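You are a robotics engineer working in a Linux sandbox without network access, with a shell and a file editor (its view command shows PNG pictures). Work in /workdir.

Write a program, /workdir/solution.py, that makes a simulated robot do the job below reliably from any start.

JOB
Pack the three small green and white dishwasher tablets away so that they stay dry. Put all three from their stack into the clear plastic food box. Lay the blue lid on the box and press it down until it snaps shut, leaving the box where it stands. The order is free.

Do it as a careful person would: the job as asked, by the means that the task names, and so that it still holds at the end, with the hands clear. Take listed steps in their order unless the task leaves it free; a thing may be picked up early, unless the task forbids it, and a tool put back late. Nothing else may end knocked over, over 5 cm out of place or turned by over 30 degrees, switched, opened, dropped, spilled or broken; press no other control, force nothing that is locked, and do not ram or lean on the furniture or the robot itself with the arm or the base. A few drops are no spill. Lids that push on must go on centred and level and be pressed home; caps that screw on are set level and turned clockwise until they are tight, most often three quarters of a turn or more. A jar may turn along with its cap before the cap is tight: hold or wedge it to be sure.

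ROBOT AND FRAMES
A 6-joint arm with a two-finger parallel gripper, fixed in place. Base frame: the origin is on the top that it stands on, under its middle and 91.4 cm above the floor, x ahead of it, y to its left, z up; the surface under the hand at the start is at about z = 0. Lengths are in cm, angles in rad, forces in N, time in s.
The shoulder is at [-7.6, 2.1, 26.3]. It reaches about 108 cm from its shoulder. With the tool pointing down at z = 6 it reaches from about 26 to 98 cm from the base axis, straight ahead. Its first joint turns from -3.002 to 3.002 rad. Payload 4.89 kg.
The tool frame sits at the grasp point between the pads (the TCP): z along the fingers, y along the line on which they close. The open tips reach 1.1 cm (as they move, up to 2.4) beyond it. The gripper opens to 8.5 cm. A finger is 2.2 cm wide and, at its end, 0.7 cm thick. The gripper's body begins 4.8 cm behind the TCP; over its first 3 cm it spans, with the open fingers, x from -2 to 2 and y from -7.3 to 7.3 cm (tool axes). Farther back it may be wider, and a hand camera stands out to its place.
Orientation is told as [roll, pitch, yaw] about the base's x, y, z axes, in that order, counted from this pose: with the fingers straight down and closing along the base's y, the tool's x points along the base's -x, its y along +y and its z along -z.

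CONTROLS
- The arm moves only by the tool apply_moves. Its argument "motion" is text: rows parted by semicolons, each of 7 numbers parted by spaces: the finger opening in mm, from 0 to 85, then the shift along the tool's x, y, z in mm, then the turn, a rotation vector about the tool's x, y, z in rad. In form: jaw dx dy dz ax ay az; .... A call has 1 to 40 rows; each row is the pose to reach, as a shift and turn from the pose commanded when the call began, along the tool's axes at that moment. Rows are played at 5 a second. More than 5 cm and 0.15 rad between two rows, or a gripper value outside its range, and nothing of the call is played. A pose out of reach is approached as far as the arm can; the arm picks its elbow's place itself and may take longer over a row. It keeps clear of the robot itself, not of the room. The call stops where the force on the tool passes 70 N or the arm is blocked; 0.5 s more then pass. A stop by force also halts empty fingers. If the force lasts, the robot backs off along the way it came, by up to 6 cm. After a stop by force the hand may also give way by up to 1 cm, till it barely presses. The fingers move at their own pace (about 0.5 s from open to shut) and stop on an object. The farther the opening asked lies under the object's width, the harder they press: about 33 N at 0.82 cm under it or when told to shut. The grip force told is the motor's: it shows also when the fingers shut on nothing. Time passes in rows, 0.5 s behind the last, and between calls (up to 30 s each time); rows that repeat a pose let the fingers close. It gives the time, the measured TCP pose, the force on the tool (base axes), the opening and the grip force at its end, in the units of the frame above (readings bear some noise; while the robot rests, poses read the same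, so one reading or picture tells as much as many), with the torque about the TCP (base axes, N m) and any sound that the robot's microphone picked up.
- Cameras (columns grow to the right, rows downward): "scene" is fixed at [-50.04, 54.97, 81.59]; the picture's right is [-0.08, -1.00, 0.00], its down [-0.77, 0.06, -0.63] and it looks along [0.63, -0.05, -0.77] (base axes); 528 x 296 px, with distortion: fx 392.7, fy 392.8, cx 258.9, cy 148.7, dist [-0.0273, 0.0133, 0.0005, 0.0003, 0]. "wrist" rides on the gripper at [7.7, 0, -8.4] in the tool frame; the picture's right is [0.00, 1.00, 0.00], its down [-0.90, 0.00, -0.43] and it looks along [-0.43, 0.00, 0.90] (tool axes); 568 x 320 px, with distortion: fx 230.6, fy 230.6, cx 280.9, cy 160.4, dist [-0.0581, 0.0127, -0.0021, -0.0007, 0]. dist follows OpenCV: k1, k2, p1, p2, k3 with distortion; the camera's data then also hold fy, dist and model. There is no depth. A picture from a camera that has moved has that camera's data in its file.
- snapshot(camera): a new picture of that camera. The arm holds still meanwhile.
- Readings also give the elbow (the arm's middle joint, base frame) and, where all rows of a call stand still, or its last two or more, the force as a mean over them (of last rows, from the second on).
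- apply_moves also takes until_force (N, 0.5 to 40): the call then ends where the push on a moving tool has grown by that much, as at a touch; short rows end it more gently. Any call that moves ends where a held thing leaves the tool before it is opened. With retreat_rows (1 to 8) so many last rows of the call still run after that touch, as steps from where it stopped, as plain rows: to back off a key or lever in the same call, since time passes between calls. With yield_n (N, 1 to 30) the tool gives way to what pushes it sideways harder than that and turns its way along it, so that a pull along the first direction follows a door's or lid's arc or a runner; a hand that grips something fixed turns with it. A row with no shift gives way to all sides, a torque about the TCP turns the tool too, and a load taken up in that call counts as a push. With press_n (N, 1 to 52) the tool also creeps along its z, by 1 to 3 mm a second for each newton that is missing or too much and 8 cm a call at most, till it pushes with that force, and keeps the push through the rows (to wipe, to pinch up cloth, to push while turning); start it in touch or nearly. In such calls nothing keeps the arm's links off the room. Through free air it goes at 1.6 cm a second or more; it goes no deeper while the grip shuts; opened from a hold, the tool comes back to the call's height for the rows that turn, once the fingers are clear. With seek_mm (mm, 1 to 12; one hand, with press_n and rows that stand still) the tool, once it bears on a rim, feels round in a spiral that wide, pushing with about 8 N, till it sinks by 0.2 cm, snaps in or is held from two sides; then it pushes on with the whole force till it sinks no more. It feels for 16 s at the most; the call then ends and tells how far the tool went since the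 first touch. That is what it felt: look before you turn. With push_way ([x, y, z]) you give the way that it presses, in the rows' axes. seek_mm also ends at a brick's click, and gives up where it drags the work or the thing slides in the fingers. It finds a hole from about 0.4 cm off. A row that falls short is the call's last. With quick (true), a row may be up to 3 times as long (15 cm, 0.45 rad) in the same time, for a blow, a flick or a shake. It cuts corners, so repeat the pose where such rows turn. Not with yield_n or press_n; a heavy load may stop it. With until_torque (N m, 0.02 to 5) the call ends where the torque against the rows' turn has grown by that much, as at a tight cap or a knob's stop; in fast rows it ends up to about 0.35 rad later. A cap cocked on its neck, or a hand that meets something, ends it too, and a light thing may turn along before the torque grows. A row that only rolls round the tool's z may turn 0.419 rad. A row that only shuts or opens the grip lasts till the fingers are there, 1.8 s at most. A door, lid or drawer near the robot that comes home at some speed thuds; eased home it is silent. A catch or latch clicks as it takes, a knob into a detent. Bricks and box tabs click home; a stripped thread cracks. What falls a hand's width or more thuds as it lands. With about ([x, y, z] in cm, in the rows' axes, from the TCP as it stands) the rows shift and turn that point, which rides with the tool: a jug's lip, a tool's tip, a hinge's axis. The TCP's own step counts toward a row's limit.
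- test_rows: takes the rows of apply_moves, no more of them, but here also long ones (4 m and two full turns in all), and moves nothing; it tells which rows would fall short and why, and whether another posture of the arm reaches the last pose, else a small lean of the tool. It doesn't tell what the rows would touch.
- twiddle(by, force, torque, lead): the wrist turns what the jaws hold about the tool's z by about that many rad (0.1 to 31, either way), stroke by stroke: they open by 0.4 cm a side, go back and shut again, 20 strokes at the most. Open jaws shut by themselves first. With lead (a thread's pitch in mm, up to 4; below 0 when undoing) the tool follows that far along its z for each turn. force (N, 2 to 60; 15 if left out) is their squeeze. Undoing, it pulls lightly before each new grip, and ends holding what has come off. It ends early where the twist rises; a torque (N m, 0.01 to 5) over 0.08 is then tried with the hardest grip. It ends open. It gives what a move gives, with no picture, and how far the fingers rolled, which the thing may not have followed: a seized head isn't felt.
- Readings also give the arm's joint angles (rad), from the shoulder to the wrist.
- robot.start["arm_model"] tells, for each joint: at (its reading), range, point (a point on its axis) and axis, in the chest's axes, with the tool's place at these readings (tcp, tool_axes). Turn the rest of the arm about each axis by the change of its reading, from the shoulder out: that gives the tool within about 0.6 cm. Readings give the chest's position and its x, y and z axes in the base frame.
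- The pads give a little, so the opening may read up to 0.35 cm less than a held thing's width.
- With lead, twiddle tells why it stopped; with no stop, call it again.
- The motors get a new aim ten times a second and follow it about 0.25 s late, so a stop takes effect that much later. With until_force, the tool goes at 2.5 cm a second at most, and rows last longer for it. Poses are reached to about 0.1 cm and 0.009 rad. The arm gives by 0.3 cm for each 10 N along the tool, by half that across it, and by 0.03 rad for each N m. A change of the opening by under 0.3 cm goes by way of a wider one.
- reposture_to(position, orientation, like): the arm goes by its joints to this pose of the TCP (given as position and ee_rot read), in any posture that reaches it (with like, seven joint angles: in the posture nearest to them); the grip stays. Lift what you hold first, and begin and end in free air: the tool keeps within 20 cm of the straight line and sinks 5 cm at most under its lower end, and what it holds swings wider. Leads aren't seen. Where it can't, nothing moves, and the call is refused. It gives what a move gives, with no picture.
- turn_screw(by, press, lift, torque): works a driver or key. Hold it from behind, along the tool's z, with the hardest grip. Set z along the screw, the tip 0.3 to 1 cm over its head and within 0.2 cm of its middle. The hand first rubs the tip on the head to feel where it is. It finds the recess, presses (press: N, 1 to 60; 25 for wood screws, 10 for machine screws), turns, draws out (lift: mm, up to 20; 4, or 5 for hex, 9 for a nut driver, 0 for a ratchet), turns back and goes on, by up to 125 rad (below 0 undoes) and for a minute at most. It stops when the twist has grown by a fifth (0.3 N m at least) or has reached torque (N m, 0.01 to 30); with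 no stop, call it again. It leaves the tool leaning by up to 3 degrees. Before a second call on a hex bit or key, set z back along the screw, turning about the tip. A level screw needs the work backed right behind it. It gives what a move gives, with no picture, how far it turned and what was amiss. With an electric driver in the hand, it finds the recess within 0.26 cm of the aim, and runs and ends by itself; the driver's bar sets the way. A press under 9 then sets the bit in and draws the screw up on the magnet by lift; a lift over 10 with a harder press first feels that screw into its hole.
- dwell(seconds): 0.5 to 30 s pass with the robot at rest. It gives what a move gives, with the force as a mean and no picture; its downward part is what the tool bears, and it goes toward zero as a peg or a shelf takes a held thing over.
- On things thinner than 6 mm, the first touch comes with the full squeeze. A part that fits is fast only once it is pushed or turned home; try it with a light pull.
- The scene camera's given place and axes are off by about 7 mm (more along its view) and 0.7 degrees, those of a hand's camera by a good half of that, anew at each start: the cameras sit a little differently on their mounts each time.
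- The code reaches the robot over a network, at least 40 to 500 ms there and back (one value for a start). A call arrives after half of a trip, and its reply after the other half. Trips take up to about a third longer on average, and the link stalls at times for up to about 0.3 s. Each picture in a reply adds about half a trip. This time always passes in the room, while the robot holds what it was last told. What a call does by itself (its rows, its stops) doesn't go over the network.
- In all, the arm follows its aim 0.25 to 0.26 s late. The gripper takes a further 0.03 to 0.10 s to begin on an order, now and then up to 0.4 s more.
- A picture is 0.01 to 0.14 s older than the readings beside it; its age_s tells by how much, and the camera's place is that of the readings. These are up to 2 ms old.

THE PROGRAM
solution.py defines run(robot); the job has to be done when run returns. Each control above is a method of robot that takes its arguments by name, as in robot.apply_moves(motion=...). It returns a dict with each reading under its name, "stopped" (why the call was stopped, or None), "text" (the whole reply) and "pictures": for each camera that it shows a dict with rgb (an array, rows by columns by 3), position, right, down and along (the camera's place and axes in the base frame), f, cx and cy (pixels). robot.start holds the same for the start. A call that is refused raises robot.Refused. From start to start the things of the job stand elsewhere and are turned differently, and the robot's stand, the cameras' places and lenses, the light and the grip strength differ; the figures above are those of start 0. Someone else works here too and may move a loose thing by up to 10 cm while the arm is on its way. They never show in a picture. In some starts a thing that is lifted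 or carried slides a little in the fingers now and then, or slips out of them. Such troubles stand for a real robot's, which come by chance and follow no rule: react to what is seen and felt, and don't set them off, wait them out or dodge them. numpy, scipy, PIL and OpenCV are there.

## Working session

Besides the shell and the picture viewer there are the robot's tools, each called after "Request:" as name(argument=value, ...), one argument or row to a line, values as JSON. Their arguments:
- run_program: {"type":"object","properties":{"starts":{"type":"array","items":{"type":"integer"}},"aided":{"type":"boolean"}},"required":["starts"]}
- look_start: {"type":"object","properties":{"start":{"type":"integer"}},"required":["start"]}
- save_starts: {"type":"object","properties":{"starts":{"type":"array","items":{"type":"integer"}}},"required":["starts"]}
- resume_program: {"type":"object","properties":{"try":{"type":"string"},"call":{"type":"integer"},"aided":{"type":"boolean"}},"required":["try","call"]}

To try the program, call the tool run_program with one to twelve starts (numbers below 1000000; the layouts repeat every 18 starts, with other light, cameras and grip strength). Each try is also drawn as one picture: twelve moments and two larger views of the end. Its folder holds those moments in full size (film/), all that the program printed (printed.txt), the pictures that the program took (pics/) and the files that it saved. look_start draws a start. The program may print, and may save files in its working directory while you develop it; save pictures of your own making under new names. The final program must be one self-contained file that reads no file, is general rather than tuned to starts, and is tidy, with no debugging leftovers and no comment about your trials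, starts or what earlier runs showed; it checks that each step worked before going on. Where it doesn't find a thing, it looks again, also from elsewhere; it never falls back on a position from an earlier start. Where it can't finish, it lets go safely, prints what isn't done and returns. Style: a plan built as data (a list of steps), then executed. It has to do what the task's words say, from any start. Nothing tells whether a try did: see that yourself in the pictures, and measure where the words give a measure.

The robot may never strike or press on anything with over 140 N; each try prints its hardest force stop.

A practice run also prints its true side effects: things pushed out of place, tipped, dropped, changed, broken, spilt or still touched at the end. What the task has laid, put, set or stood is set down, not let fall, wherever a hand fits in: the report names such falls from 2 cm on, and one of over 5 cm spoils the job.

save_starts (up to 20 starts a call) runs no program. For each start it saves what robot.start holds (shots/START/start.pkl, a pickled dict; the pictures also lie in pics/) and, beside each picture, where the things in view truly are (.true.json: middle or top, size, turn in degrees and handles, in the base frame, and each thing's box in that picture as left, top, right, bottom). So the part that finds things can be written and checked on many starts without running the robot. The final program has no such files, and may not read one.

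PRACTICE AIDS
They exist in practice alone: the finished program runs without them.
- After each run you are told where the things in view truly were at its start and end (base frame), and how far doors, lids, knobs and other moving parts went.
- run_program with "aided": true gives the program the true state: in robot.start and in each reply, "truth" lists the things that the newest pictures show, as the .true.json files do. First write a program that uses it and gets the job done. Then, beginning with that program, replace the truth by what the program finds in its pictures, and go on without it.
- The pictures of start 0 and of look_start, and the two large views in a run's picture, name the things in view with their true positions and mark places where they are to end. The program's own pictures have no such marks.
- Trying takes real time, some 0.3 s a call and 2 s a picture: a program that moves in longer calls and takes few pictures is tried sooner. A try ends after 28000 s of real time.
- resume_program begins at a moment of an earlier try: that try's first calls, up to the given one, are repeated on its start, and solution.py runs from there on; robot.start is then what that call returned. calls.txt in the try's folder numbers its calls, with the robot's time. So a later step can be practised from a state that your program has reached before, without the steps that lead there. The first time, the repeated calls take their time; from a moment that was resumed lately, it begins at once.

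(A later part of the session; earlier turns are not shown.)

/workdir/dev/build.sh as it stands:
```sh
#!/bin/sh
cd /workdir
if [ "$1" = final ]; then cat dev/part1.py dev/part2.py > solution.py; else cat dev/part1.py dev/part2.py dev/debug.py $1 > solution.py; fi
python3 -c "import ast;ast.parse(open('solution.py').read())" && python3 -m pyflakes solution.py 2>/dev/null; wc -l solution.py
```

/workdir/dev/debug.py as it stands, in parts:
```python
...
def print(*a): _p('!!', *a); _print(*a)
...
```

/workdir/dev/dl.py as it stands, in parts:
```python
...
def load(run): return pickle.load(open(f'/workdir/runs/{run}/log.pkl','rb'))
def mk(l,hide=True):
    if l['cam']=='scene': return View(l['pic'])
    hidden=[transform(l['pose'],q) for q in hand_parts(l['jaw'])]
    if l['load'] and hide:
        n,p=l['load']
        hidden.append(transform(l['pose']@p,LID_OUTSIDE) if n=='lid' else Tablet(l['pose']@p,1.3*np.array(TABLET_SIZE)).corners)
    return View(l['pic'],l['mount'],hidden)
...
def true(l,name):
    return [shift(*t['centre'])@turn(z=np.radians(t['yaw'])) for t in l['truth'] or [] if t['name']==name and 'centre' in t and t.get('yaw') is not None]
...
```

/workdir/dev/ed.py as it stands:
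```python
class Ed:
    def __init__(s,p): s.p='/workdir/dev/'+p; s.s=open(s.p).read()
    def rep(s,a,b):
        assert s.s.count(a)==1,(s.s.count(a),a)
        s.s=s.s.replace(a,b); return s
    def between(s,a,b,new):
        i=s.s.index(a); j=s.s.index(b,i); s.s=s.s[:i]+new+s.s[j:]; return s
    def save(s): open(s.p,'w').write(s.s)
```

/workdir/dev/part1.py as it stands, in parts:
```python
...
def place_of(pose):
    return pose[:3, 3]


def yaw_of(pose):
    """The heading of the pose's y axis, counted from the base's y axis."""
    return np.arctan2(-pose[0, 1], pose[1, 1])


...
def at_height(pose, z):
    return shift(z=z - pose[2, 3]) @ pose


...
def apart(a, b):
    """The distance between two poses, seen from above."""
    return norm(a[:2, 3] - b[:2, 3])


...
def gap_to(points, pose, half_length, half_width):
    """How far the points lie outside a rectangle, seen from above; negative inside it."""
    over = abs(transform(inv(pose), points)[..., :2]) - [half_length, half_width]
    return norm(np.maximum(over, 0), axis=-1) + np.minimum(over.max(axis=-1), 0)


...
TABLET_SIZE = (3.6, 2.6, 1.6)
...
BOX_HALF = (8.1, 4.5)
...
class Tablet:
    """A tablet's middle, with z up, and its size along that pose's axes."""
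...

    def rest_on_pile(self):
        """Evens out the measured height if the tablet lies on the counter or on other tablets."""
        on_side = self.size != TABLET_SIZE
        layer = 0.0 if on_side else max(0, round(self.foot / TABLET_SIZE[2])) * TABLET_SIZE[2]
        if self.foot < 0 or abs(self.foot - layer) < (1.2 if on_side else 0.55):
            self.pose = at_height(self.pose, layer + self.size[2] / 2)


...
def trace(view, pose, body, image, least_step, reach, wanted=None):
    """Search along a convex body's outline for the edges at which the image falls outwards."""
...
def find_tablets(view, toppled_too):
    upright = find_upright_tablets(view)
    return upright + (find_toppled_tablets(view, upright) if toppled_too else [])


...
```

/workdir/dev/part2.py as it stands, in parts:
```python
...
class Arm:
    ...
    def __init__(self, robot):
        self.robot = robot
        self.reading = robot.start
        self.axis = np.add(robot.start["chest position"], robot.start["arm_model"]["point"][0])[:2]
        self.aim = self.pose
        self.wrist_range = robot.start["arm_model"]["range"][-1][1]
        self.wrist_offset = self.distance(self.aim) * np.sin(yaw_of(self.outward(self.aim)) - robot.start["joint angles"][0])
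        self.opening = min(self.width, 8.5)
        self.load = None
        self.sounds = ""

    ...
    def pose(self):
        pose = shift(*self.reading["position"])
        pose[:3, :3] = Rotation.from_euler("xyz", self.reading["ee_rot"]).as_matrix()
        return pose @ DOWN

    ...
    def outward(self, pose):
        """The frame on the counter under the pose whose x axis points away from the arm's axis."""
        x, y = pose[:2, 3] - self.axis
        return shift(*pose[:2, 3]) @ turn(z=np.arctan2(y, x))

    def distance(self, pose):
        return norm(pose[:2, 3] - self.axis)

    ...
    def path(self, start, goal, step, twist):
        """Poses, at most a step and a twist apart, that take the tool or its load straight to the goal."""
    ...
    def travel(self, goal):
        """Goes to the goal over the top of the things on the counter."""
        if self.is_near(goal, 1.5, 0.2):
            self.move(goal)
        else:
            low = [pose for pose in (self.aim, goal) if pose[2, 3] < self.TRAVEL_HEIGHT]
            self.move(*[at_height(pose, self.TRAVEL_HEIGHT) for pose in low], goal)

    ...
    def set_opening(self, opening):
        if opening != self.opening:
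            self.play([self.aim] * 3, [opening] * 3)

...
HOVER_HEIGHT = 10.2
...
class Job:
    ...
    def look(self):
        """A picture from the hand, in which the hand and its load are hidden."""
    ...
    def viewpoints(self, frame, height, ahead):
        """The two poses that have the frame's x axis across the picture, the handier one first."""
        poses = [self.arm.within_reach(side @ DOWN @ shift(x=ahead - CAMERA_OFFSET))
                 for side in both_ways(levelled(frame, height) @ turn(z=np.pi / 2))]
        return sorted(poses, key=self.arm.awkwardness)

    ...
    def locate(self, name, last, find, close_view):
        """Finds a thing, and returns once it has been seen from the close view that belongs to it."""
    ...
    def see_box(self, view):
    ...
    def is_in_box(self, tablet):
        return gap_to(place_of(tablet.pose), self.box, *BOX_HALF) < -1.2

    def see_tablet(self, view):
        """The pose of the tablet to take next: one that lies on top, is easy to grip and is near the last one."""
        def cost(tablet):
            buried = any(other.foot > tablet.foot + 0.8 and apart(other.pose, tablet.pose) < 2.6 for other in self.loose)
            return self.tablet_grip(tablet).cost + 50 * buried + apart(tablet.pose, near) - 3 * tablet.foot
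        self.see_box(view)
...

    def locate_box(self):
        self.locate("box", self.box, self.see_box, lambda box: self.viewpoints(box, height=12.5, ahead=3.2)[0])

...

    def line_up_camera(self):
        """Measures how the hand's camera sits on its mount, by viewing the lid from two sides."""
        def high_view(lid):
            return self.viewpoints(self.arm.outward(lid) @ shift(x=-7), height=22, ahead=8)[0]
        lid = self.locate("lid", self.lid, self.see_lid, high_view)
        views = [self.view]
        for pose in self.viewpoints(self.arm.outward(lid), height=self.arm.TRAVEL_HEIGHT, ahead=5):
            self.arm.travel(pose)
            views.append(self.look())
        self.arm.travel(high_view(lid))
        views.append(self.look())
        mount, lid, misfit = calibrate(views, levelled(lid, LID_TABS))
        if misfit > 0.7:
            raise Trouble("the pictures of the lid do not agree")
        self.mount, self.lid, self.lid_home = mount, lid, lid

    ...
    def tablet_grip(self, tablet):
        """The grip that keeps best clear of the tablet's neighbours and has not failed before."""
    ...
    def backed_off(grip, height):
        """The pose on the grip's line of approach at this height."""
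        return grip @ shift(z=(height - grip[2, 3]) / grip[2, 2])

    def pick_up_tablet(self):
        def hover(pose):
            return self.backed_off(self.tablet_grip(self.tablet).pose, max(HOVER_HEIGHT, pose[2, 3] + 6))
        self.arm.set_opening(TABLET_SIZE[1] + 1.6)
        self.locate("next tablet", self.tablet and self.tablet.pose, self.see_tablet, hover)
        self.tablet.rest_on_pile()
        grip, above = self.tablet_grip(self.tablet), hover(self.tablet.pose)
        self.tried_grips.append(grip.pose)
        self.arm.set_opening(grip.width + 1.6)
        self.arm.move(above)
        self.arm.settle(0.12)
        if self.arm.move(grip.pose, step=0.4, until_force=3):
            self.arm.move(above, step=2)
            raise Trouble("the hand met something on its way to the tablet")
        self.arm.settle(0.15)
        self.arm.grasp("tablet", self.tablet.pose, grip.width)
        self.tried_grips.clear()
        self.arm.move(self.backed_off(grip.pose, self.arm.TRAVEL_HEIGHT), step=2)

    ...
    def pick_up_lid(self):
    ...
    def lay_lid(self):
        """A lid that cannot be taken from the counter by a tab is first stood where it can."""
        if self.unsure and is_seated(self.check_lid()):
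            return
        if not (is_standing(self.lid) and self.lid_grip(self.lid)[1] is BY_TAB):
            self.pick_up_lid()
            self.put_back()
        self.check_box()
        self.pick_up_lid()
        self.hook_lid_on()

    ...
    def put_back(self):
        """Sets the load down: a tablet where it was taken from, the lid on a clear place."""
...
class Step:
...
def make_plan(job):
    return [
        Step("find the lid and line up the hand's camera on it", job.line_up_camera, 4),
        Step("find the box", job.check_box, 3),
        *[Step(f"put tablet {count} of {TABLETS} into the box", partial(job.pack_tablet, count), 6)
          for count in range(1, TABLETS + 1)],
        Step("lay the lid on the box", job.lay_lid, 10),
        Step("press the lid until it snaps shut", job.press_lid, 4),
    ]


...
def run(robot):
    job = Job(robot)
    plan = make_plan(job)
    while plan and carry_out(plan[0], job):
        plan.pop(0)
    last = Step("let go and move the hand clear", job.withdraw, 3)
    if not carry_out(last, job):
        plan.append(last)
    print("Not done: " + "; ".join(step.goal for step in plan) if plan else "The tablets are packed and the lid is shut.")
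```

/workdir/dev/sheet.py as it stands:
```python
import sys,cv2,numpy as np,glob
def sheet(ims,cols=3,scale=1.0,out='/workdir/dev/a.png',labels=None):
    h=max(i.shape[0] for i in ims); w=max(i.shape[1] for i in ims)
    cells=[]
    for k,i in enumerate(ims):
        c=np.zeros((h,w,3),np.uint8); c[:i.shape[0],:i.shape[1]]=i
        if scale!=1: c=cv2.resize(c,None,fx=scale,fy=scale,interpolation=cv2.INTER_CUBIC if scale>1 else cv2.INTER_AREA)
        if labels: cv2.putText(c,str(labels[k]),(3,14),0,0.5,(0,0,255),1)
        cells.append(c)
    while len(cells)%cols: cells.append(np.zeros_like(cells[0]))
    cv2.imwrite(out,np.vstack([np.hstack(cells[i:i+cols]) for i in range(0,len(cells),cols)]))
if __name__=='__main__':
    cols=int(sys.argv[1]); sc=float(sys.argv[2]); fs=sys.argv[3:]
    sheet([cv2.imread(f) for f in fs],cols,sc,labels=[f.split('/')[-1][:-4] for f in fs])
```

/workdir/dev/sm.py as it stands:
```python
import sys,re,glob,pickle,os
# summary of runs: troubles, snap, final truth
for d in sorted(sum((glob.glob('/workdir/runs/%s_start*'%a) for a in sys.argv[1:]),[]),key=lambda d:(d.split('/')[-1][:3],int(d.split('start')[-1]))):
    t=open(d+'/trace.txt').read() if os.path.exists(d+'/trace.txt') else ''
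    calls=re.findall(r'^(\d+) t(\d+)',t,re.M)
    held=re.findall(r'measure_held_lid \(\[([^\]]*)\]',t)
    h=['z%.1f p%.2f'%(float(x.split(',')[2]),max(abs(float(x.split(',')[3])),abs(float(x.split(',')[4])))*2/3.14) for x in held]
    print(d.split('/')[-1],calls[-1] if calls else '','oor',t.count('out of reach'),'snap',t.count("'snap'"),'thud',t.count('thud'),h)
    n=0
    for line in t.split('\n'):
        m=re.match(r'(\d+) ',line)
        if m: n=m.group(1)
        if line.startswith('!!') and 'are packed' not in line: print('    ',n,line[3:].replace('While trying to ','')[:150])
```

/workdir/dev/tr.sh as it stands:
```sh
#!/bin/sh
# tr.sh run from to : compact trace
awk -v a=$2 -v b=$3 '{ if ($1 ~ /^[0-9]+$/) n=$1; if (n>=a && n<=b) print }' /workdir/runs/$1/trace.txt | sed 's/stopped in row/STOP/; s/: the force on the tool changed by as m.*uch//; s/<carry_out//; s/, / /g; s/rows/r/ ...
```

Request:
run_program(
  starts=[24,25,26,27,28,29,30,31,32,33,34,35],
  aided=true,
)

```text
start 24: the program ran to its end; ended at 200 s after 107 calls; force stops 0; side effects: none; picture: runs/033_start24/film.png
truly, at the start (base frame, cm): dishwasher tablet middle [4.0, 45.0, 4.0], turned -90.0 degrees; food box top [2.1, 63.9, 0.4], turned -136.0 degrees; dishwasher tablet middle [4.0, 45.0, 2.4], turned -90.0 degrees; dishwasher tablet middle [4.0, 45.0, 0.8], turned -90.0 degrees; food box middle [2.1, 63.9, 3.0], turned -136.0 degrees; mug middle [32.5, 30.0, 4.8], turned 110.0 degrees; teacup middle [31.5, 43.5, 3.1], turned 160.0 degrees; dish brush middle [19.5, 32.0, 2.0], turned -87.0 degrees; sponge middle [31.5, 15.0, 1.6]; kettle lid middle [55.1, 68.4, 21.5], turned to -0.0 degrees (shut 0.0, open 82.0); sheet of paper middle [55.0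, 33.8, 0.0], its own corners [[42.8, 21.0, 0.1], [64.3, 18.8, 0.1], [67.2, 46.5, 0.0], [45.7, 48.8, 0.0]], 100% lying open; kettle switch middle [45.4, 63.2, 3.8], turned to 0.0 degrees (shut 0.0, open 14.0); dinner plate middle [29.5, 63.5, 1.3], turned -90.0 degrees
truly, at the end (base frame, cm): food box middle [2.6, 63.8, 3.0], turned -136.0 degrees; lid middle [2.6, 63.8, 5.9], turned 44.0 degrees; dinner plate middle [29.5, 63.5, 1.3], turned -90.0 degrees; cereal bowl middle [25.0, 86.0, 3.4], turned -90.0 degrees; dishwasher program dial middle [-7.2, 69.8, -13.7], turned to 0.0 degrees (shut 0.0, open 240.0); dishwasher power button middle [-6.3, 75.8, -14.3], slid to -0.0 (shut 0.0, open 0.2); teacup middle [31.5, 43.5, 3.1], turned 160.0 degrees
truly, parts that move: kettle lid turns from 0 (shut) to 82 (open) degrees: -0 at the start, -0 to -0 on the way, -0 at the end; kettle switch turns from 0 (shut) to 14 (open) degrees: 0 at the start, 0 to 0 on the way, 0 at the end; dishwasher program dial turns from 0 (shut) to 240 (open) degrees: 0 at the start, 0 to 0 on the way, 0 at the end; dishwasher power button slides from 0 (shut) to 2 (open) mm: -0 at the start, -0 to -0 on the way, -0 at the end; kitchen scale tare button slides from 0 (shut) to 2 (open) mm: -0 at the start, -0 to -0 on the way, -0 at the end; end drawer slides from 0 (shut) to 420 (open) mm: 0 at the start, 0 to 0 on the way, 0 at the end; dishwasher start button slides from 0 (shut) to 2 (open) mm: -0 at the start, -0 to -0 on the way, -0 at the end; top drawer slides from 0 (shut) to 420 (open) mm: 0 at the start, 0 to 0 on the way, 0 at the end
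The tablets are packed and the lid is shut.

start 25: the program ran to its end; ended at 208 s after 115 calls; force stops 0; side effects: none; picture: runs/033_start25/film.png
truly, at the start (base frame, cm): dishwasher tablet middle [4.0, 40.0, 4.0], turned -90.0 degrees; food box top [-1.5, 52.4, 0.4], turned -157.0 degrees; dishwasher tablet middle [4.0, 40.0, 2.4], turned -90.0 degrees; dishwasher tablet middle [4.0, 40.0, 0.8], turned -90.0 degrees; food box middle [-1.5, 52.4, 3.0], turned -157.0 degrees; dinner plate middle [29.5, 58.5, 1.3], turned -90.0 degrees; teacup middle [31.5, 38.5, 3.1], turned 160.0 degrees
truly, at the end (base frame, cm): dishwasher tablet middle [-5.5, 50.5, 1.2], turned -66.0 degrees; food box middle [-1.0, 52.4, 3.0], turned -157.0 degrees; lid middle [-1.0, 52.4, 5.9], turned 23.0 degrees; dinner plate middle [29.5, 58.5, 1.3], turned -90.0 degrees; dishwasher program dial middle [-7.2, 64.7, -13.7], turned to 0.0 degrees (shut 0.0, open 240.0); dishwasher power button middle [-6.3, 70.7, -14.3], slid to -0.0 (shut 0.0, open 0.2); dishwasher start button middle [-6.3, 36.7, -14.3], slid to -0.0 (shut 0.0, open 0.2); dish brush middle [19.5, 27.0, 2.0], turned -87.0 degrees; teacup middle [31.5, 38.5, 3.1], turned 160.0 degrees; cereal bowl middle [25.0, 81.0, 3.4], turned -90.0 degrees
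truly, parts that move: dishwasher program dial turns from 0 (shut) to 240 (open) degrees: 0 at the start, 0 to 0 on the way, 0 at the end; dishwasher power button slides from 0 (shut) to 2 (open) mm: -0 at the start, -0 to -0 on the way, -0 at the end; kitchen scale tare button slides from 0 (shut) to 2 (open) mm: -0 at the start, -0 to -0 on the way, -0 at the end; end drawer slides from 0 (shut) to 420 (open) mm: 0 at the start, 0 to 0 on the way, 0 at the end; dishwasher start button slides from 0 (shut) to 2 (open) mm: -0 at the start, -0 to -0 on the way, -0 at the end; kettle switch turns from 0 (shut) to 14 (open) degrees: 0 at the start, 0 to 0 on the way, 0 at the end; top drawer slides from 0 (shut) to 420 (open) mm: 0 at the start, 0 to 0 on the way, 0 at the end
The tablets are packed and the lid is shut.

start 26: the program ran to its end; ended at 186 s after 101 calls; force stops 0; side effects: none; picture: runs/033_start26/film.png
truly, at the start (base frame, cm): dishwasher tablet middle [4.0, 40.0, 4.0], turned -90.0 degrees; food box top [7.2, 53.0, 0.4], turned -88.0 degrees; dishwasher tablet middle [4.0, 40.0, 2.4], turned -90.0 degrees; dishwasher tablet middle [4.0, 40.0, 0.8], turned -90.0 degrees; food box middle [7.2, 53.0, 3.0], turned -88.0 degrees; lid middle [4.0, 83.0, 1.8], turned -90.0 degrees
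truly, at the end (base frame, cm): dishwasher tablet middle [7.2, 48.2, 1.2], turned -179.0 degrees; food box top [6.9, 52.8, 0.4], turned -88.0 degrees; dishwasher tablet middle [6.7, 57.6, 1.2], turned -178.0 degrees; dishwasher tablet middle [6.9, 52.9, 1.2], turned -178.0 degrees; food box middle [6.9, 52.8, 3.0], turned -88.0 degrees; lid middle [6.9, 52.8, 5.9], turned -88.0 degrees; dinner plate middle [29.5, 58.5, 1.3], turned -90.0 degrees; teacup middle [31.5, 38.5, 3.1], turned 160.0 degrees; dish brush middle [19.5, 27.0, 2.0], turned -87.0 degrees; cereal bowl middle [25.0, 81.0, 3.4], turned -90.0 degrees; kettle switch middle [45.4, 58.2, 3.8], turned to 0.0 degrees (shut 0.0, open 14.0); mug middle [32.5, 25.0, 4.8], turned 110.0 degrees; tumbler middle [41.0, 75.0, 4.6], turned -90.0 degrees
truly, parts that move: kitchen scale tare button slides from 0 (shut) to 2 (open) mm: -0 at the start, -0 to -0 on the way, -0 at the end; end drawer slides from 0 (shut) to 420 (open) mm: 0 at the start, 0 to 0 on the way, 0 at the end; dial turns from 0 (shut) to 355 (open) degrees: 0 at the start, 0 to 0 on the way, 0 at the end; kettle switch turns from 0 (shut) to 14 (open) degrees: 0 at the start, 0 to 0 on the way, 0 at the end
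The tablets are packed and the lid is shut.

start 27: the program ran to its end; ended at 242 s after 134 calls; force stops 0; side effects: none; picture: runs/033_start27/film.png
truly, at the start (base frame, cm): dishwasher tablet middle [4.0, 45.0, 4.0], turned -90.0 degrees; food box top [2.0, 64.0, 0.4], turned 76.0 degrees; dishwasher tablet middle [4.0, 45.0, 2.4], turned -90.0 degrees; dishwasher tablet middle [4.0, 45.0, 0.8], turned -90.0 degrees; food box middle [2.0, 64.0, 3.0], turned 76.0 degrees; dish brush middle [19.5, 32.0, 2.0], turned -87.0 degrees
truly, at the end (base frame, cm): dishwasher tablet middle [1.5, 59.5, 1.2], turned -14.0 degrees; food box top [2.6, 64.5, 0.4], turned 77.0 degrees; dishwasher tablet middle [3.7, 68.7, 1.2], turned -15.0 degrees; dishwasher tablet middle [2.6, 64.1, 1.2], turned -14.0 degrees; food box middle [2.6, 64.5, 3.0], turned 77.0 degrees; lid middle [2.6, 64.4, 6.1], turned 76.0 degrees; dinner plate middle [29.5, 63.5, 1.3], turned -90.0 degrees; cereal bowl middle [25.0, 86.0, 3.4], turned -90.0 degrees; teacup middle [31.5, 43.5, 3.1], turned 160.0 degrees
truly, parts that move: kitchen scale tare button slides from 0 (shut) to 2 (open) mm: -0 at the start, -0 to -0 on the way, -0 at the end; end drawer slides from 0 (shut) to 420 (open) mm: 0 at the start, 0 to 0 on the way, 0 at the end; dial turns from 0 (shut) to 355 (open) degrees: 0 at the start, 0 to 0 on the way, 0 at the end; dishwasher start button slides from 0 (shut) to 2 (open) mm: -0 at the start, -0 to -0 on the way, -0 at the end; kettle switch turns from 0 (shut) to 14 (open) degrees: 0 at the start, 0 to 0 on the way, 0 at the end; top drawer slides from 0 (shut) to 420 (open) mm: 0 at the start, 0 to 0 on the way, 0 at the end
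While trying to put tablet 3 of 3 into the box: the fingers closed to 1.4 cm, not on the tablet.
The tablets are packed and the lid is shut.

start 28: the program ran to its end; ended at 210 s after 98 calls; force stops 0; side effects: none; picture: runs/033_start28/film.png
truly, at the start (base frame, cm): dishwasher tablet middle [4.0, 45.0, 4.0], turned -90.0 degrees; food box top [3.0, 62.3, 0.4], turned -72.0 degrees; dishwasher tablet middle [4.0, 45.0, 2.4], turned -90.0 degrees; dishwasher tablet middle [4.0, 45.0, 0.8], turned -90.0 degrees; food box middle [3.0, 62.3, 3.0], turned -72.0 degrees; lid middle [4.0, 88.0, 1.8], turned -90.0 degrees
truly, at the end (base frame, cm): food box middle [2.8, 61.7, 3.0], turned -72.0 degrees; lid middle [2.8, 61.7, 5.9], turned -72.0 degrees; dinner plate middle [29.5, 63.5, 1.3], turned -90.0 degrees; cereal bowl middle [25.0, 86.0, 3.4], turned -90.0 degrees; teacup middle [31.5, 43.5, 3.1], turned 160.0 degrees; dishwasher program dial middle [-7.2, 69.8, -13.7], turned to 0.0 degrees (shut 0.0, open 240.0); dish brush middle [19.5, 32.0, 2.0], turned -87.0 degrees
truly, parts that move: dishwasher program dial turns from 0 (shut) to 240 (open) degrees: 0 at the start, 0 to 0 on the way, 0 at the end; kitchen scale tare button slides from 0 (shut) to 2 (open) mm: -0 at the start, -0 to -0 on the way, -0 at the end; end drawer slides from 0 (shut) to 420 (open) mm: 0 at the start, 0 to 0 on the way, 0 at the end; dial turns from 0 (shut) to 355 (open) degrees: 0 at the start, 0 to 0 on the way, 0 at the end; dishwasher start button slides from 0 (shut) to 2 (open) mm: -0 at the start, -0 to -0 on the way, -0 at the end; top drawer slides from 0 (shut) to 420 (open) mm: 0 at the start, 0 to 0 on the way, 0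 at the end; kettle switch turns from 0 (shut) to 14 (open) degrees: 0 at the start, 0 to 0 on the way, 0 at the end
The tablets are packed and the lid is shut.

start 29: the program ran to its end; ended at 244 s after 124 calls; force stops 0; side effects: none; picture: runs/033_start29/film.png
truly, at the start (base frame, cm): dishwasher tablet middle [4.0, 45.0, 4.0], turned -90.0 degrees; food box top [0.2, 64.2, 0.4], turned -151.0 degrees; dishwasher tablet middle [4.0, 45.0, 2.4], turned -90.0 degrees; dishwasher tablet middle [4.0, 45.0, 0.8], turned -90.0 degrees; food box middle [0.2, 64.2, 3.0], turned -151.0 degrees; dinner plate middle [29.5, 63.5, 1.3], turned -90.0 degrees; cereal bowl middle [25.0, 86.0, 3.4], turned -90.0 degrees; teacup middle [31.5, 43.5, 3.1], turned 160.0 degrees; lid middle [4.0, 88.0, 1.8], turned -90.0 degrees; kettle switch middle [45.4, 63.2, 3.8], turned to 0.0 degrees (shut 0.0, open 14.0); tumbler middle [41.0, 80.0, 4.6], turned -90.0 degrees; dish brush middle [19.5, 32.0, 2.0], turned -87.0 degrees; kettle lid middle [55.1, 68.4, 21.5], turned to -0.0 degrees (shut 0.0, open 82.0)
truly, at the end (base frame, cm): dishwasher tablet middle [-3.2, 61.6, 1.2], turned -60.0 degrees; food box middle [0.8, 64.1, 3.0], turned -151.0 degrees; lid middle [0.8, 64.1, 5.9], turned 29.0 degrees; dinner plate middle [29.5, 63.5, 1.3], turned -90.0 degrees; cereal bowl middle [25.0, 86.0, 3.4], turned -90.0 degrees; dishwasher program dial middle [-7.2, 69.8, -13.7], turned to 0.0 degrees (shut 0.0, open 240.0); teacup middle [31.5, 43.5, 3.1], turned 160.0 degrees; dish brush middle [19.5, 32.0, 2.0], turned -87.0 degrees
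truly, parts that move: kettle switch turns from 0 (shut) to 14 (open) degrees: 0 at the start, 0 to 0 on the way, 0 at the end; kettle lid turns from 0 (shut) to 82 (open) degrees: -0 at the start, -0 to -0 on the way, -0 at the end; dishwasher program dial turns from 0 (shut) to 240 (open) degrees: 0 at the start, 0 to 0 on the way, 0 at the end; kitchen scale tare button slides from 0 (shut) to 2 (open) mm: -0 at the start, -0 to -0 on the way, -0 at the end; end drawer slides from 0 (shut) to 420 (open) mm: 0 at the start, 0 to 0 on the way, 0 at the end; dial turns from 0 (shut) to 355 (open) degrees: 0 at the start, 0 to 0 on the way, 0 at the end; top drawer slides from 0 (shut) to 420 (open) mm: 0 at the start, 0 to 0 on the way, 0 at the end
While trying to put tablet 3 of 3 into the box: the fingers closed to 1.4 cm, not on the tablet.
The tablets are packed and the lid is shut.

start 30: the program ran to its end; ended at 294 s after 136 calls; force stops 0; side effects: none; picture: runs/033_start30/film.png
truly, at the start (base frame, cm): dishwasher tablet middle [4.0, 40.0, 4.0], turned -90.0 degrees; food box top [6.1, 62.2, 0.4], turned -113.0 degrees; dishwasher tablet middle [4.0, 40.0, 2.4], turned -90.0 degrees; dishwasher tablet middle [4.0, 40.0, 0.8], turned -90.0 degrees; food box middle [6.1, 62.2, 3.0], turned -113.0 degrees; dinner plate middle [29.5, 58.5, 1.3], turned -90.0 degrees; teacup middle [31.5, 38.5, 3.1], turned 160.0 degrees; kettle lid middle [55.1, 63.4, 21.5], turned to -0.0 degrees (shut 0.0, open 82.0); kettle switch middle [45.4, 58.2, 3.8], turned to 0.0 degrees (shut 0.0, open 14.0); cereal bowl middle [25.0, 81.0, 3.4], turned -90.0 degrees
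truly, at the end (base frame, cm): dishwasher tablet middle [4.9, 58.3, 1.2], turned -22.0 degrees; dishwasher tablet middle [8.7, 66.8, 1.2], turned -23.0 degrees; dishwasher tablet middle [6.8, 62.6, 1.2], turned -23.0 degrees; food box middle [6.7, 62.6, 3.0], turned -113.0 degrees; lid middle [6.7, 62.6, 5.9], turned 67.0 degrees; dinner plate middle [29.5, 58.5, 1.3], turned -90.0 degrees; cereal bowl middle [25.0, 81.0, 3.4], turned -90.0 degrees; teacup middle [31.5, 38.5, 3.1], turned 160.0 degrees; tumbler middle [41.0, 75.0, 4.6], turned -90.0 degrees; kettle switch middle [45.4, 58.2, 3.8], turned to 0.0 degrees (shut 0.0, open 14.0); teaspoon middle [24.0, 93.0, 0.7], turned 7.0 degrees
truly, parts that move: kettle lid turns from 0 (shut) to 82 (open) degrees: -0 at the start, -0 to -0 on the way, -0 at the end; kettle switch turns from 0 (shut) to 14 (open) degrees: 0 at the start, 0 to 0 on the way, 0 at the end; kitchen scale tare button slides from 0 (shut) to 2 (open) mm: -0 at the start, -0 to -0 on the way, -0 at the end; end drawer slides from 0 (shut) to 420 (open) mm: 0 at the start, 0 to 0 on the way, 0 at the end; dial turns from 0 (shut) to 355 (open) degrees: 0 at the start, 0 to 0 on the way, 0 at the end
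While trying to put tablet 3 of 3 into the box: the fingers closed to 1.4 cm, not on the tablet.
The tablets are packed and the lid is shut.

start 31: the program ran to its end; ended at 301 s after 144 calls; force stops 0; side effects: none; picture: runs/033_start31/film.png
truly, at the start (base frame, cm): dishwasher tablet middle [4.0, 45.0, 4.0], turned -90.0 degrees; food box top [6.9, 64.0, 0.4], turned -175.0 degrees; dishwasher tablet middle [4.0, 45.0, 2.4], turned -90.0 degrees; dishwasher tablet middle [4.0, 45.0, 0.8], turned -90.0 degrees; food box middle [6.9, 64.0, 3.0], turned -175.0 degrees; dish brush middle [19.5, 32.0, 2.0], turned -87.0 degrees; teacup middle [31.5, 43.5, 3.1], turned 160.0 degrees
truly, at the end (base frame, cm): dishwasher tablet middle [2.6, 63.1, 1.2], turned -84.0 degrees; food box middle [7.3, 63.7, 3.0], turned -175.0 degrees; lid middle [7.3, 63.7, 5.9], turned 5.0 degrees; dinner plate middle [29.5, 63.5, 1.3], turned -90.0 degrees; cereal bowl middle [25.0, 86.0, 3.4], turned -90.0 degrees; teacup middle [31.5, 43.5, 3.1], turned 160.0 degrees; dishwasher program dial middle [-7.2, 69.8, -13.7], turned to 0.0 degrees (shut 0.0, open 240.0); dishwasher power button middle [-6.3, 75.8, -14.3], slid to -0.0 (shut 0.0, open 0.2); tumbler middle [41.0, 80.0, 4.6], turned -90.0 degrees; kettle switch middle [45.4, 63.2, 3.8], turned to 0.0 degrees (shut 0.0, open 14.0); dish brush middle [19.5, 32.0, 2.0], turned -87.0 degrees
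truly, parts that move: dishwasher program dial turns from 0 (shut) to 240 (open) degrees: 0 at the start, 0 to 0 on the way, 0 at the end; dishwasher power button slides from 0 (shut) to 2 (open) mm: -0 at the start, -0 to -0 on the way, -0 at the end; kitchen scale tare button slides from 0 (shut) to 2 (open) mm: -0 at the start, -0 to -0 on the way, -0 at the end; end drawer slides from 0 (shut) to 420 (open) mm: 0 at the start, 0 to 0 on the way, 0 at the end; kettle switch turns from 0 (shut) to 14 (open) degrees: 0 at the start, 0 to 0 on the way, 0 at the end; kettle lid turns from 0 (shut) to 82 (open) degrees: -0 at the start, -0 to -0 on the way, -0 at the end
While trying to put tablet 3 of 3 into the box: the fingers closed to 1.4 cm, not on the tablet.
While trying to lay the lid on the box: the lid is no longer in the fingers.
The tablets are packed and the lid is shut.

start 32: the program ran to its end; ended at 220 s after 116 calls; force stops 0; side effects: none; picture: runs/033_start32/film.png
truly, at the start (base frame, cm): dishwasher tablet middle [31.1, 32.5, 4.0], turned -135.0 degrees; food box top [46.7, 50.3, 0.4], turned 90.0 degrees; dishwasher tablet middle [31.1, 32.5, 2.4], turned -135.0 degrees; dishwasher tablet middle [31.1, 32.5, 0.8], turned -135.0 degrees; food box middle [46.7, 50.3, 3.0], turned 90.0 degrees; kettle lid middle [83.8, 13.0, 21.5], turned to -0.0 degrees (shut 0.0, open 82.0); kettle switch middle [73.3, 16.2, 3.8], turned to 0.0 degrees (shut 0.0, open 14.0); teacup middle [49.5, 12.0, 3.1], turned 115.0 degrees; dinner plate middle [62.2, 27.6, 1.3], turned -135.0 degrees; kettle middle [81.8, 11.1, 11.4], turned -135.0 degrees; tumbler middle [82.0, 31.1, 4.6], turned -135.0 degrees; kettle base middle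 [84.0, 13.3, 1.2], turned -135.0 degrees; mug middle [40.7, 1.8, 4.8], turned 65.0 degrees; cereal bowl middle [75.0, 46.7, 3.4], turned -135.0 degrees; sheet of paper middle [59.3, -11.5, 0.0], its own corners [[41.6, -11.8, 0.1], [55.2, -28.6, 0.1], [76.9, -11.1, 0.0], [63.3, 5.7, 0.0]], 100% lying open; dish brush middle [32.9, 12.4, 2.0], turned -132.0 degrees
truly, at the end (base frame, cm): food box middle [46.5, 49.8, 3.0], turned 90.0 degrees; lid middle [46.5, 49.8, 6.1], turned -90.0 degrees; cereal bowl middle [75.0, 46.7, 3.4], turned -135.0 degrees; dinner plate middle [62.2, 27.6, 1.3], turned -135.0 degrees; teaspoon middle [82.7, 55.9, 0.7], turned -38.0 degrees; teacup middle [49.5, 12.0, 3.1], turned 115.0 degrees; tumbler middle [82.0, 31.1, 4.6], turned -135.0 degrees
truly, parts that move: kettle lid turns from 0 (shut) to 82 (open) degrees: -0 at the start, -0 to -0 on the way, -0 at the end; kettle switch turns from 0 (shut) to 14 (open) degrees: 0 at the start, 0 to 0 on the way, 0 at the end; kitchen scale tare button slides from 0 (shut) to 2 (open) mm: -0 at the start, -0 to -0 on the way, -0 at the end; top drawer slides from 0 (shut) to 420 (open) mm: 0 at the start, 0 to 0 on the way, 0 at the end
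The tablets are packed and the lid is shut.

start 33: the program ran to its end; ended at 285 s after 141 calls; force stops 0; side effects: none; picture: runs/033_start33/film.png
truly, at the start (base frame, cm): dishwasher tablet middle [4.0, 40.0, 4.0], turned -90.0 degrees; food box top [7.0, 58.3, 0.4], turned 97.0 degrees; dishwasher tablet middle [4.0, 40.0, 2.4], turned -90.0 degrees; dishwasher tablet middle [4.0, 40.0, 0.8], turned -90.0 degrees; food box middle [7.0, 58.3, 3.0], turned 97.0 degrees; mug middle [32.5, 25.0, 4.8], turned 110.0 degrees; teacup middle [31.5, 38.5, 3.1], turned 160.0 degrees; dish brush middle [19.5, 27.0, 2.0], turned -87.0 degrees; sponge middle [31.5, 10.0, 1.6]; sheet of paper middle [55.0, 28.8, 0.0], its own corners [[42.8, 16.0, 0.1], [64.3, 13.8, 0.1], [67.2, 41.5, 0.0], [45.7, 43.8, 0.0]], 100% lying open; sink plug middle [20.0, 5.0, 1.4], turned -90.0 degrees; kettle lid middle [55.1, 63.4, 21.5], turned to -0.0 degrees (shut 0.0, open 82.0); kettle switch middle [45.4, 58.2, 3.8], turned to 0.0 degrees (shut 0.0, open 14.0); dinner plate middle [29.5, 58.5, 1.3], turned -90.0 degrees; kettle middle [55.0, 60.6, 11.4], turned -90.0 degrees
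truly, at the end (base frame, cm): food box middle [6.8, 57.9, 3.0], turned 96.0 degrees; lid middle [6.8, 57.9, 5.9], turned -84.0 degrees; dinner plate middle [29.5, 58.5, 1.3], turned -90.0 degrees; cereal bowl middle [25.0, 81.0, 3.4], turned -90.0 degrees; teacup middle [31.5, 38.5, 3.1], turned 160.0 degrees; dishwasher program dial middle [-7.2, 64.8, -13.7], turned to 0.0 degrees (shut 0.0, open 240.0); kettle switch middle [45.4, 58.2, 3.8], turned to 0.0 degrees (shut 0.0, open 14.0); tumbler middle [41.0, 75.0, 4.6], turned -90.0 degrees; dish brush middle [19.5, 27.0, 2.0], turned -87.0 degrees; dishwasher power button middle [-6.3, 70.8, -14.3], slid to -0.0 (shut 0.0, open 0.2)
truly, parts that move: kettle lid turns from 0 (shut) to 82 (open) degrees: -0 at the start, -0 to -0 on the way, -0 at the end; kettle switch turns from 0 (shut) to 14 (open) degrees: 0 at the start, 0 to 0 on the way, 0 at the end; dishwasher program dial turns from 0 (shut) to 240 (open) degrees: 0 at the start, 0 to 0 on the way, 0 at the end; dishwasher power button slides from 0 (shut) to 2 (open) mm: -0 at the start, -0 to -0 on the way, -0 at the end; kitchen scale tare button slides from 0 (shut) to 2 (open) mm: -0 at the start, -0 to -0 on the way, -0 at the end; end drawer slides from 0 (shut) to 420 (open) mm: 0 at the start, 0 to 0 on the way, 0 at the end; dial turns from 0 (shut) to 355 (open) degrees: 0 at the start, 0 to 0 on the way, 0 at the end
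While trying to put tablet 3 of 3 into the box: the fingers closed to 1.4 cm, not on the tablet.
While trying to lay the lid on the box: the lid is no longer in the fingers.
The tablets are packed and the lid is shut.

start 34: the program ran to its end; ended at 228 s after 119 calls; force stops 0; side effects: none; picture: runs/033_start34/film.png
truly, at the start (base frame, cm): dishwasher tablet middle [4.0, 40.0, 4.0], turned -90.0 degrees; dishwasher tablet middle [4.0, 40.0, 2.4], turned -90.0 degrees; dishwasher tablet middle [4.0, 40.0, 0.8], turned -90.0 degrees; food box middle [-0.1, 53.0, 3.0], turned -161.0 degrees; dinner plate middle [29.5, 58.5, 1.3], turned -90.0 degrees; teacup middle [31.5, 38.5, 3.1], turned 160.0 degrees; kettle switch middle [45.4, 58.2, 3.8], turned to 0.0 degrees (shut 0.0, open 14.0); kettle lid middle [55.1, 63.4, 21.5], turned to -0.0 degrees (shut 0.0, open 82.0); cereal bowl middle [25.0, 81.0, 3.4], turned -90.0 degrees; tumbler middle [41.0, 75.0, 4.6], turned -90.0 degrees; mug middle [32.5, 25.0, 4.8], turned 110.0 degrees; dish brush middle [19.5, 27.0, 2.0], turned -87.0 degrees; kettle middle [55.0, 60.6, 11.4], turned -90.0 degrees; kettle base middle [55.0, 63.8, 1.2], turned -90.0 degrees; lid middle [4.0, 83.0, 1.8], turned -90.0 degrees
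truly, at the end (base frame, cm): dishwasher tablet middle [-3.9, 51.2, 1.2], turned -71.0 degrees; food box middle [0.4, 52.6, 3.0], turned -161.0 degrees; lid middle [0.4, 52.6, 5.9], turned 19.0 degrees; dinner plate middle [29.5, 58.5, 1.3], turned -90.0 degrees; dishwasher program dial middle [-7.2, 64.8, -13.7], turned to 0.0 degrees (shut 0.0, open 240.0); teacup middle [31.5, 38.5, 3.1], turned 160.0 degrees; dish brush middle [19.5, 27.0, 2.0], turned -87.0 degrees; cereal bowl middle [25.0, 81.0, 3.4], turned -90.0 degrees; dishwasher power button middle [-6.3, 70.8, -14.3], slid to -0.0 (shut 0.0, open 0.2); dishwasher start button middle [-6.3, 36.8, -14.3], slid to -0.0 (shut 0.0, open 0.2)
truly, parts that move: kettle switch turns from 0 (shut) to 14 (open) degrees: 0 at the start, 0 to 0 on the way, 0 at the end; kettle lid turns from 0 (shut) to 82 (open) degrees: -0 at the start, -0 to -0 on the way, -0 at the end; dishwasher program dial turns from 0 (shut) to 240 (open) degrees: 0 at the start, 0 to 0 on the way, 0 at the end; dishwasher power button slides from 0 (shut) to 2 (open) mm: -0 at the start, -0 to -0 on the way, -0 at the end; kitchen scale tare button slides from 0 (shut) to 2 (open) mm: -0 at the start, -0 to -0 on the way, -0 at the end; end drawer slides from 0 (shut) to 420 (open) mm: 0 at the start, 0 to 0 on the way, 0 at the end; dial turns from 0 (shut) to 355 (open) degrees: 0 at the start, 0 to 0 on the way, 0 at the end; dishwasher start button slides from 0 (shut) to 2 (open) mm: -0 at the start, -0 to -0 on the way, -0 at the end
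The tablets are packed and the lid is shut.

start 35: the program ran to its end; ended at 283 s after 143 calls; force stops 0; side effects: none; picture: runs/033_start35/film.png
truly, at the start (base frame, cm): dishwasher tablet middle [31.1, 25.5, 4.0], turned -135.0 degrees; food box top [41.8, 46.3, 0.4], turned 157.0 degrees; dishwasher tablet middle [31.1, 25.5, 2.4], turned -135.0 degrees; dishwasher tablet middle [31.1, 25.5, 0.8], turned -135.0 degrees; food box middle [41.8, 46.3, 3.0], turned 157.0 degrees
truly, at the end (base frame, cm): dishwasher tablet middle [38.0, 47.2, 1.2], turned -112.0 degrees; food box middle [42.3, 45.4, 3.0], turned 156.0 degrees; lid middle [42.3, 45.4, 5.9], turned 156.0 degrees; dishwasher program dial middle [40.7, 50.9, -13.7], turned to 0.0 degrees (shut 0.0, open 240.0); cereal bowl middle [74.9, 39.6, 3.4], turned -135.0 degrees; dishwasher power button middle [45.5, 54.5, -14.3], slid to -0.0 (shut 0.0, open 0.2); dinner plate middle [62.2, 20.5, 1.3], turned -135.0 degrees
truly, parts that move: dishwasher program dial turns from 0 (shut) to 240 (open) degrees: 0 at the start, 0 to 0 on the way, 0 at the end; dishwasher power button slides from 0 (shut) to 2 (open) mm: -0 at the start, -0 to -0 on the way, -0 at the end; kitchen scale tare button slides from 0 (shut) to 2 (open) mm: -0 at the start, -0 to -0 on the way, -0 at the end; end drawer slides from 0 (shut) to 420 (open) mm: 0 at the start, 0 to 0 on the way, 0 at the end; dishwasher start button slides from 0 (shut) to 2 (open) mm: -0 at the start, -0 to -0 on the way, -0 at the end; top drawer slides from 0 (shut) to 420 (open) mm: 0 at the start, 0 to 0 on the way, 0 at the end; dial turns from 0 (shut) to 355 (open) degrees: 0 at the start, 0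 to 0 on the way, 0 at the end
While trying to lay the lid on the box: the lid did not come down over the box's rim.
The tablets are packed and the lid is shut.
```

```bash
cd /workdir && python3 dev/sm.py 033 | cut -c1-150; n=$(grep -B8 "did not come down" runs/033_start35/trace.txt | grep -o "^[0-9]*" | tail -1); dev/tr.sh 033_start35 $((n-16)) $((n)) 200 | grep -v "^[0-9]* t[0-9]* \(set_open\|settle\)" | sed 's/dish \[[^]]*\] [-0-9.]* t[0-9]* | //g'; echo; grep -c "locate<locate_box" runs/033*/trace.txt | tr '\n' ' ' | sed 's/runs.033_start//g; s/.trace.txt//g'
```

```text
033_start24 ('107', '200') oor 0 snap 1 thud 0 ['z-0.6 p0.00', 'z-1.0 p0.04', 'z-1.0 p0.05']
033_start25 ('115', '208') oor 0 snap 1 thud 0 ['z-0.7 p0.00', 'z-0.6 p0.00', 'z-0.7 p0.00']
033_start26 ('101', '186') oor 0 snap 1 thud 0 ['z-0.5 p0.00', 'z-0.5 p0.00', 'z-0.6 p0.00']
033_start27 ('134', '242') oor 0 snap 1 thud 0 ['z-0.7 p0.00', 'z-0.7 p0.00', 'z-0.7 p0.00']
     61 put tablet 3 of 3 into the box: the fingers closed to 1.4 cm, not on the tablet.
033_start28 ('98', '210') oor 0 snap 1 thud 0 ['z-0.6 p0.00', 'z-0.6 p0.00', 'z-0.6 p0.00']
033_start29 ('124', '243') oor 0 snap 1 thud 0 ['z-0.5 p0.01', 'z-1.5 p0.12', 'z-1.5 p0.12']
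     62 put tablet 3 of 3 into the box: the fingers closed to 1.4 cm, not on the tablet.
033_start30 ('136', '294') oor 0 snap 1 thud 0 ['z-0.6 p0.00', 'z-0.5 p0.01', 'z-0.6 p0.00']
     57 put tablet 3 of 3 into the box: the fingers closed to 1.4 cm, not on the tablet.
033_start31 ('144', '301') oor 0 snap 1 thud 0 ['z-0.5 p0.00', 'z-0.5 p0.00', 'z-0.5 p0.00']
     60 put tablet 3 of 3 into the box: the fingers closed to 1.4 cm, not on the tablet.
     101 lay the lid on the box: the lid is no longer in the fingers.
033_start32 ('116', '220') oor 0 snap 1 thud 0 ['z-1.1 p0.06', 'z-1.1 p0.05', 'z-1.1 p0.06']
033_start33 ('141', '285') oor 0 snap 1 thud 0 ['z-0.5 p0.01', 'z-0.5 p0.00', 'z-0.6 p0.00']
     61 put tablet 3 of 3 into the box: the fingers closed to 1.4 cm, not on the tablet.
     99 lay the lid on the box: the lid is no longer in the fingers.
033_start34 ('119', '228') oor 0 snap 1 thud 0 ['z-0.7 p0.00', 'z-0.7 p0.00', 'z-0.7 p0.00']
033_start35 ('143', '282') oor 0 snap 1 thud 0 ['z-0.6 p0.00', 'z-0.6 p0.00', 'z-0.6 p0.00', 'z-0.6 p0.00', 'z-0.6 p0.00', 'z-0.6 p0.00', 'z-0.6 p0.00
     95 lay the lid on the box: the lid did not come down over the box's rim.
80 t156 move<ease_onto_tab<pick_up_lid 11 r  [67.85 62.32 2.49] [0.0 0.002 0.789] [0.7 0.6 0.5] 5.81 0.0  
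81 t158 ease_onto_tab<pick_up_lid<lay_lid 7 r  [67.72 62.17 2.47] [0.0 0.002 0.787] [-0.7 0.2 0.6] 5.0 11.1  
82 t160 grasp<pick_up_lid<lay_lid 4 r  [67.72 62.17 2.48] [0.0 0.002 0.787] [0.4 0.5 1.2] 5.0 38.1  
83 t162 move<carry_lid<hook_lid_on 10 r  [67.59 62.2 11.11] [0.0 0.002 0.787] [0.0 0.2 -0.6] 5.0 37.9  
84 PIC 20 wrist food [41.8 46.3 3.0] 157.0 t0 | lid [61.2 55.8 10.5] -135.0 t0
     measure_held_lid ([-9.079 0.05 -0.605 0.004 -0.0 -3.141] '(61.14 55.80 10.52 y45.1 t0.0)')
85 t166 move<carry_lid<hook_lid_on 12 r  [49.83 43.9 13.58] [-0.133 -0.118 -0.391] [0.1 -0.3 0.4] 5.0 37.6  
86 PIC 21 wrist food [41.8 46.3 3.0] 157.0 t0 | lid [41.6 47.2 11.9] 158.0 t10
     measure_held_lid ([-9.159 0.0 -0.587 0.005 -0.0 -3.141] '(41.46 47.27 11.92 y-23.3 t10.3)')
87 t168 move<hook_lid_on<lay_lid 4 r  [49.82 43.91 11.37] [-0.131 -0.118 -0.389] [-0.1 -0.2 0.0] 5.0 37.9  
88 t172 move<follow<hook_lid_on 15 r 1.2 [49.82 43.9 9.76] [-0.133 -0.117 -0.389] [-0.3 0.5 -1.0] 5.0 37.7  
89 t173 move<follow<hook_lid_on 5 r 3 [50.49 43.58 9.72] [-0.133 -0.117 -0.389] [0.0 0.0 0.5] 5.0 37.6  
90 t176 move<follow<hook_lid_on 11 r 1.2 [50.83 43.08 7.64] [-0.131 0.003 -0.405] [0.6 -0.2 -1.1] 5.0 38.0  
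91 t178 move<follow<hook_lid_on 5 r 3 [50.52 42.51 7.64] [-0.131 0.004 -0.406] [0.0 0.3 -1.0] 5.0 38.0  
92 t180 move<follow<hook_lid_on 12 r 1.2 [50.46 42.4 7.41] [-0.059 0.002 -0.407] [-0.2 1.0 0.3] 5.0 37.1 STOP 8 a 
93 PIC 22 wrist food [42.2 45.8 3.0] 157.0 t0 | lid [42.2 45.9 6.8] 157.0 t3
     measure_held_lid ([-9.113 -0.031 -0.601 -0.007 0.0 3.142] '(42.06 45.95 6.83 y-23.3 t3.4)')
94 t182 move<follow<hook_lid_on 6 r 3.5 [50.42 42.37 7.46] [-0.033 0.003 -0.407] [0.6 0.0 0.2] 5.0 38.3 STOP 4 a 
95 PIC 23 wrist food [42.1 45.8 3.0] 157.0 t0 | lid [42.1 45.9 6.8] 157.0 t2
     measure_held_lid ([-9.11 -0.016 -0.589 0.006 -0.0 -3.141] '(42.04 45.94 6.90 y-23.3 t1.9)')
!! While trying to lay the lid on the box: the lid did not come down over the box's rim.

24:0 25:0 26:0 27:0 28:0 29:0 30:0 31:0 32:0 33:0 34:0 35:0 
```

```bash
cd /workdir/dev && cat > t_count.py <<'E'
from dl import *
import os,re
from multiprocessing import Pool
def one(d):
    run=os.path.basename(d); L=load(run); out=[]; n=0
    lines=open(d+'/trace.txt').read().split('\n'); pic=None
    for ln in lines:
        m=re.match(r'\d+ PIC (\d+)',ln)
        if m: pic=int(m.group(1))
        if 'check_box [' in ln:
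            l=L[pic]; v=mk(l); b=at_height(true(l,'food box')[-1],0)
            T=[t for t in true(l,'dishwasher tablet') if gap_to(place_of(t),b,*BOX_HALF)<-1.2]
            S=[t for t in find_tablets(v,False) if gap_to(place_of(t.pose),b,*BOX_HALF)<-1.2]
            S2=[t for t in find_tablets(v,True) if gap_to(place_of(t.pose),b,*BOX_HALF)<-1.2]
            n+=1
            if len(T)!=len(S) or len(T)!=len(S2): out.append('%s:%d true %d seen %d with toppled %d'%(run,pic,len(T),len(S),len(S2)))
    return n,out
with Pool(2) as p: R=p.map(one,sorted(sum((glob.glob('/workdir/runs/%s_start*'%a) for a in sys.argv[1:]),[])))
print(sum(r[0] for r in R)); print('\n'.join(sum((r[1] for r in R),[])))
E
python3 t_count.py 031 033
```

```text
112
```

```bash
cd /workdir/dev && cp part1.py part1_033.py && cp part2.py part2_033.py && python3 - <<'E'
from ed import Ed
e=Ed('part1.py')
e.rep('''    def rest_on_pile(self):''','''    def lies_on(self, other):
        return self.foot > other.foot + 0.8 and apart(self.pose, other.pose) < 2.8

    def rest_on_pile(self):''')
e.save()
e=Ed('part2.py')
e.rep('''            buried = any(other.foot > tablet.foot + 0.8 and apart(other.pose, tablet.pose) < 2.6 for other in self.loose)
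''','''            buried = any(other.lies_on(tablet) for other in self.loose)
''')
e.between('''    def locate_box(self):''','''    def line_up_camera(self):''','''    def box_views(self, box):
        return self.viewpoints(box, height=12.5, ahead=3.2)

    def locate_box(self):
        self.locate("box", self.box, self.see_box, lambda box: self.box_views(box)[0])

    def tablets_in_box(self):
        """Those that the last picture shows there and those known to lie under them, in the box's frame."""
        seen = [Tablet(inv(self.box) @ tablet.pose, tablet.size)
                for tablet in find_tablets(self.view, self.had_mishap) if self.is_in_box(tablet)]
        under = [old for old in self.packed if any(tablet.lies_on(old) for tablet in seen)]
        return seen + under[:max(0, len(self.packed) - len(seen))]

    def check_box(self):
        """Looks into the box, from its other side too if a tablet seems to be missing."""
        self.locate_box()
        inside = self.tablets_in_box()
        if len(inside) < len(self.packed):
            self.arm.travel(self.box_views(self.box)[1])
            self.see_box(self.look())
            inside = max(inside, self.tablets_in_box(), key=len)
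        self.packed = inside

    def find_box_and_stack(self):
        self.check_box()
        if self.see_tablet(self.view) is None:
            self.locate_tablet()

''')
e.between('''    def pick_up_tablet(self):''','''        self.tried_grips.append''','''    def over_tablet(self):
        return self.backed_off(self.tablet_grip(self.tablet).pose, max(HOVER_HEIGHT, self.tablet.pose[2, 3] + 6))

    def locate_tablet(self):
        self.arm.set_opening(TABLET_SIZE[1] + 1.6)
        self.locate("next tablet", self.tablet and self.tablet.pose, self.see_tablet, lambda _: self.over_tablet())

    def pick_up_tablet(self):
        self.locate_tablet()
        self.tablet.rest_on_pile()
        grip, above = self.tablet_grip(self.tablet), self.over_tablet()
''')
e.rep('''            self.put_back()
        self.check_box()
        self.pick_up_lid()''','''            self.put_back()
        self.locate_box()
        self.pick_up_lid()''')
e.rep('''Step("find the box", job.check_box, 3),''','''Step("find the box and the stack", job.find_box_and_stack, 3),''')
e.rep('''        self.wrist_offset = self.distance(self.aim) * np.sin(yaw_of(self.outward(self.aim)) - robot.start["joint angles"][0])
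''','''        lead = yaw_of(self.outward(self.aim)) - robot.start["joint angles"][0]
        self.wrist_offset = self.distance(self.aim) * np.sin(lead)
''')
e.rep('''    print("Not done: " + "; ".join(step.goal for step in plan) if plan else "The tablets are packed and the lid is shut.")''','''    if plan:
        print("Not done: " + "; ".join(step.goal for step in plan) + ".")
    else:
        print("The tablets are packed and the lid is shut.")''')
e.save()
E
./build.sh final; awk 'length>120{print FILENAME": "FNR": "length}' ../solution.py; ./build.sh
```

```text
1243 solution.py
1291 solution.py
```

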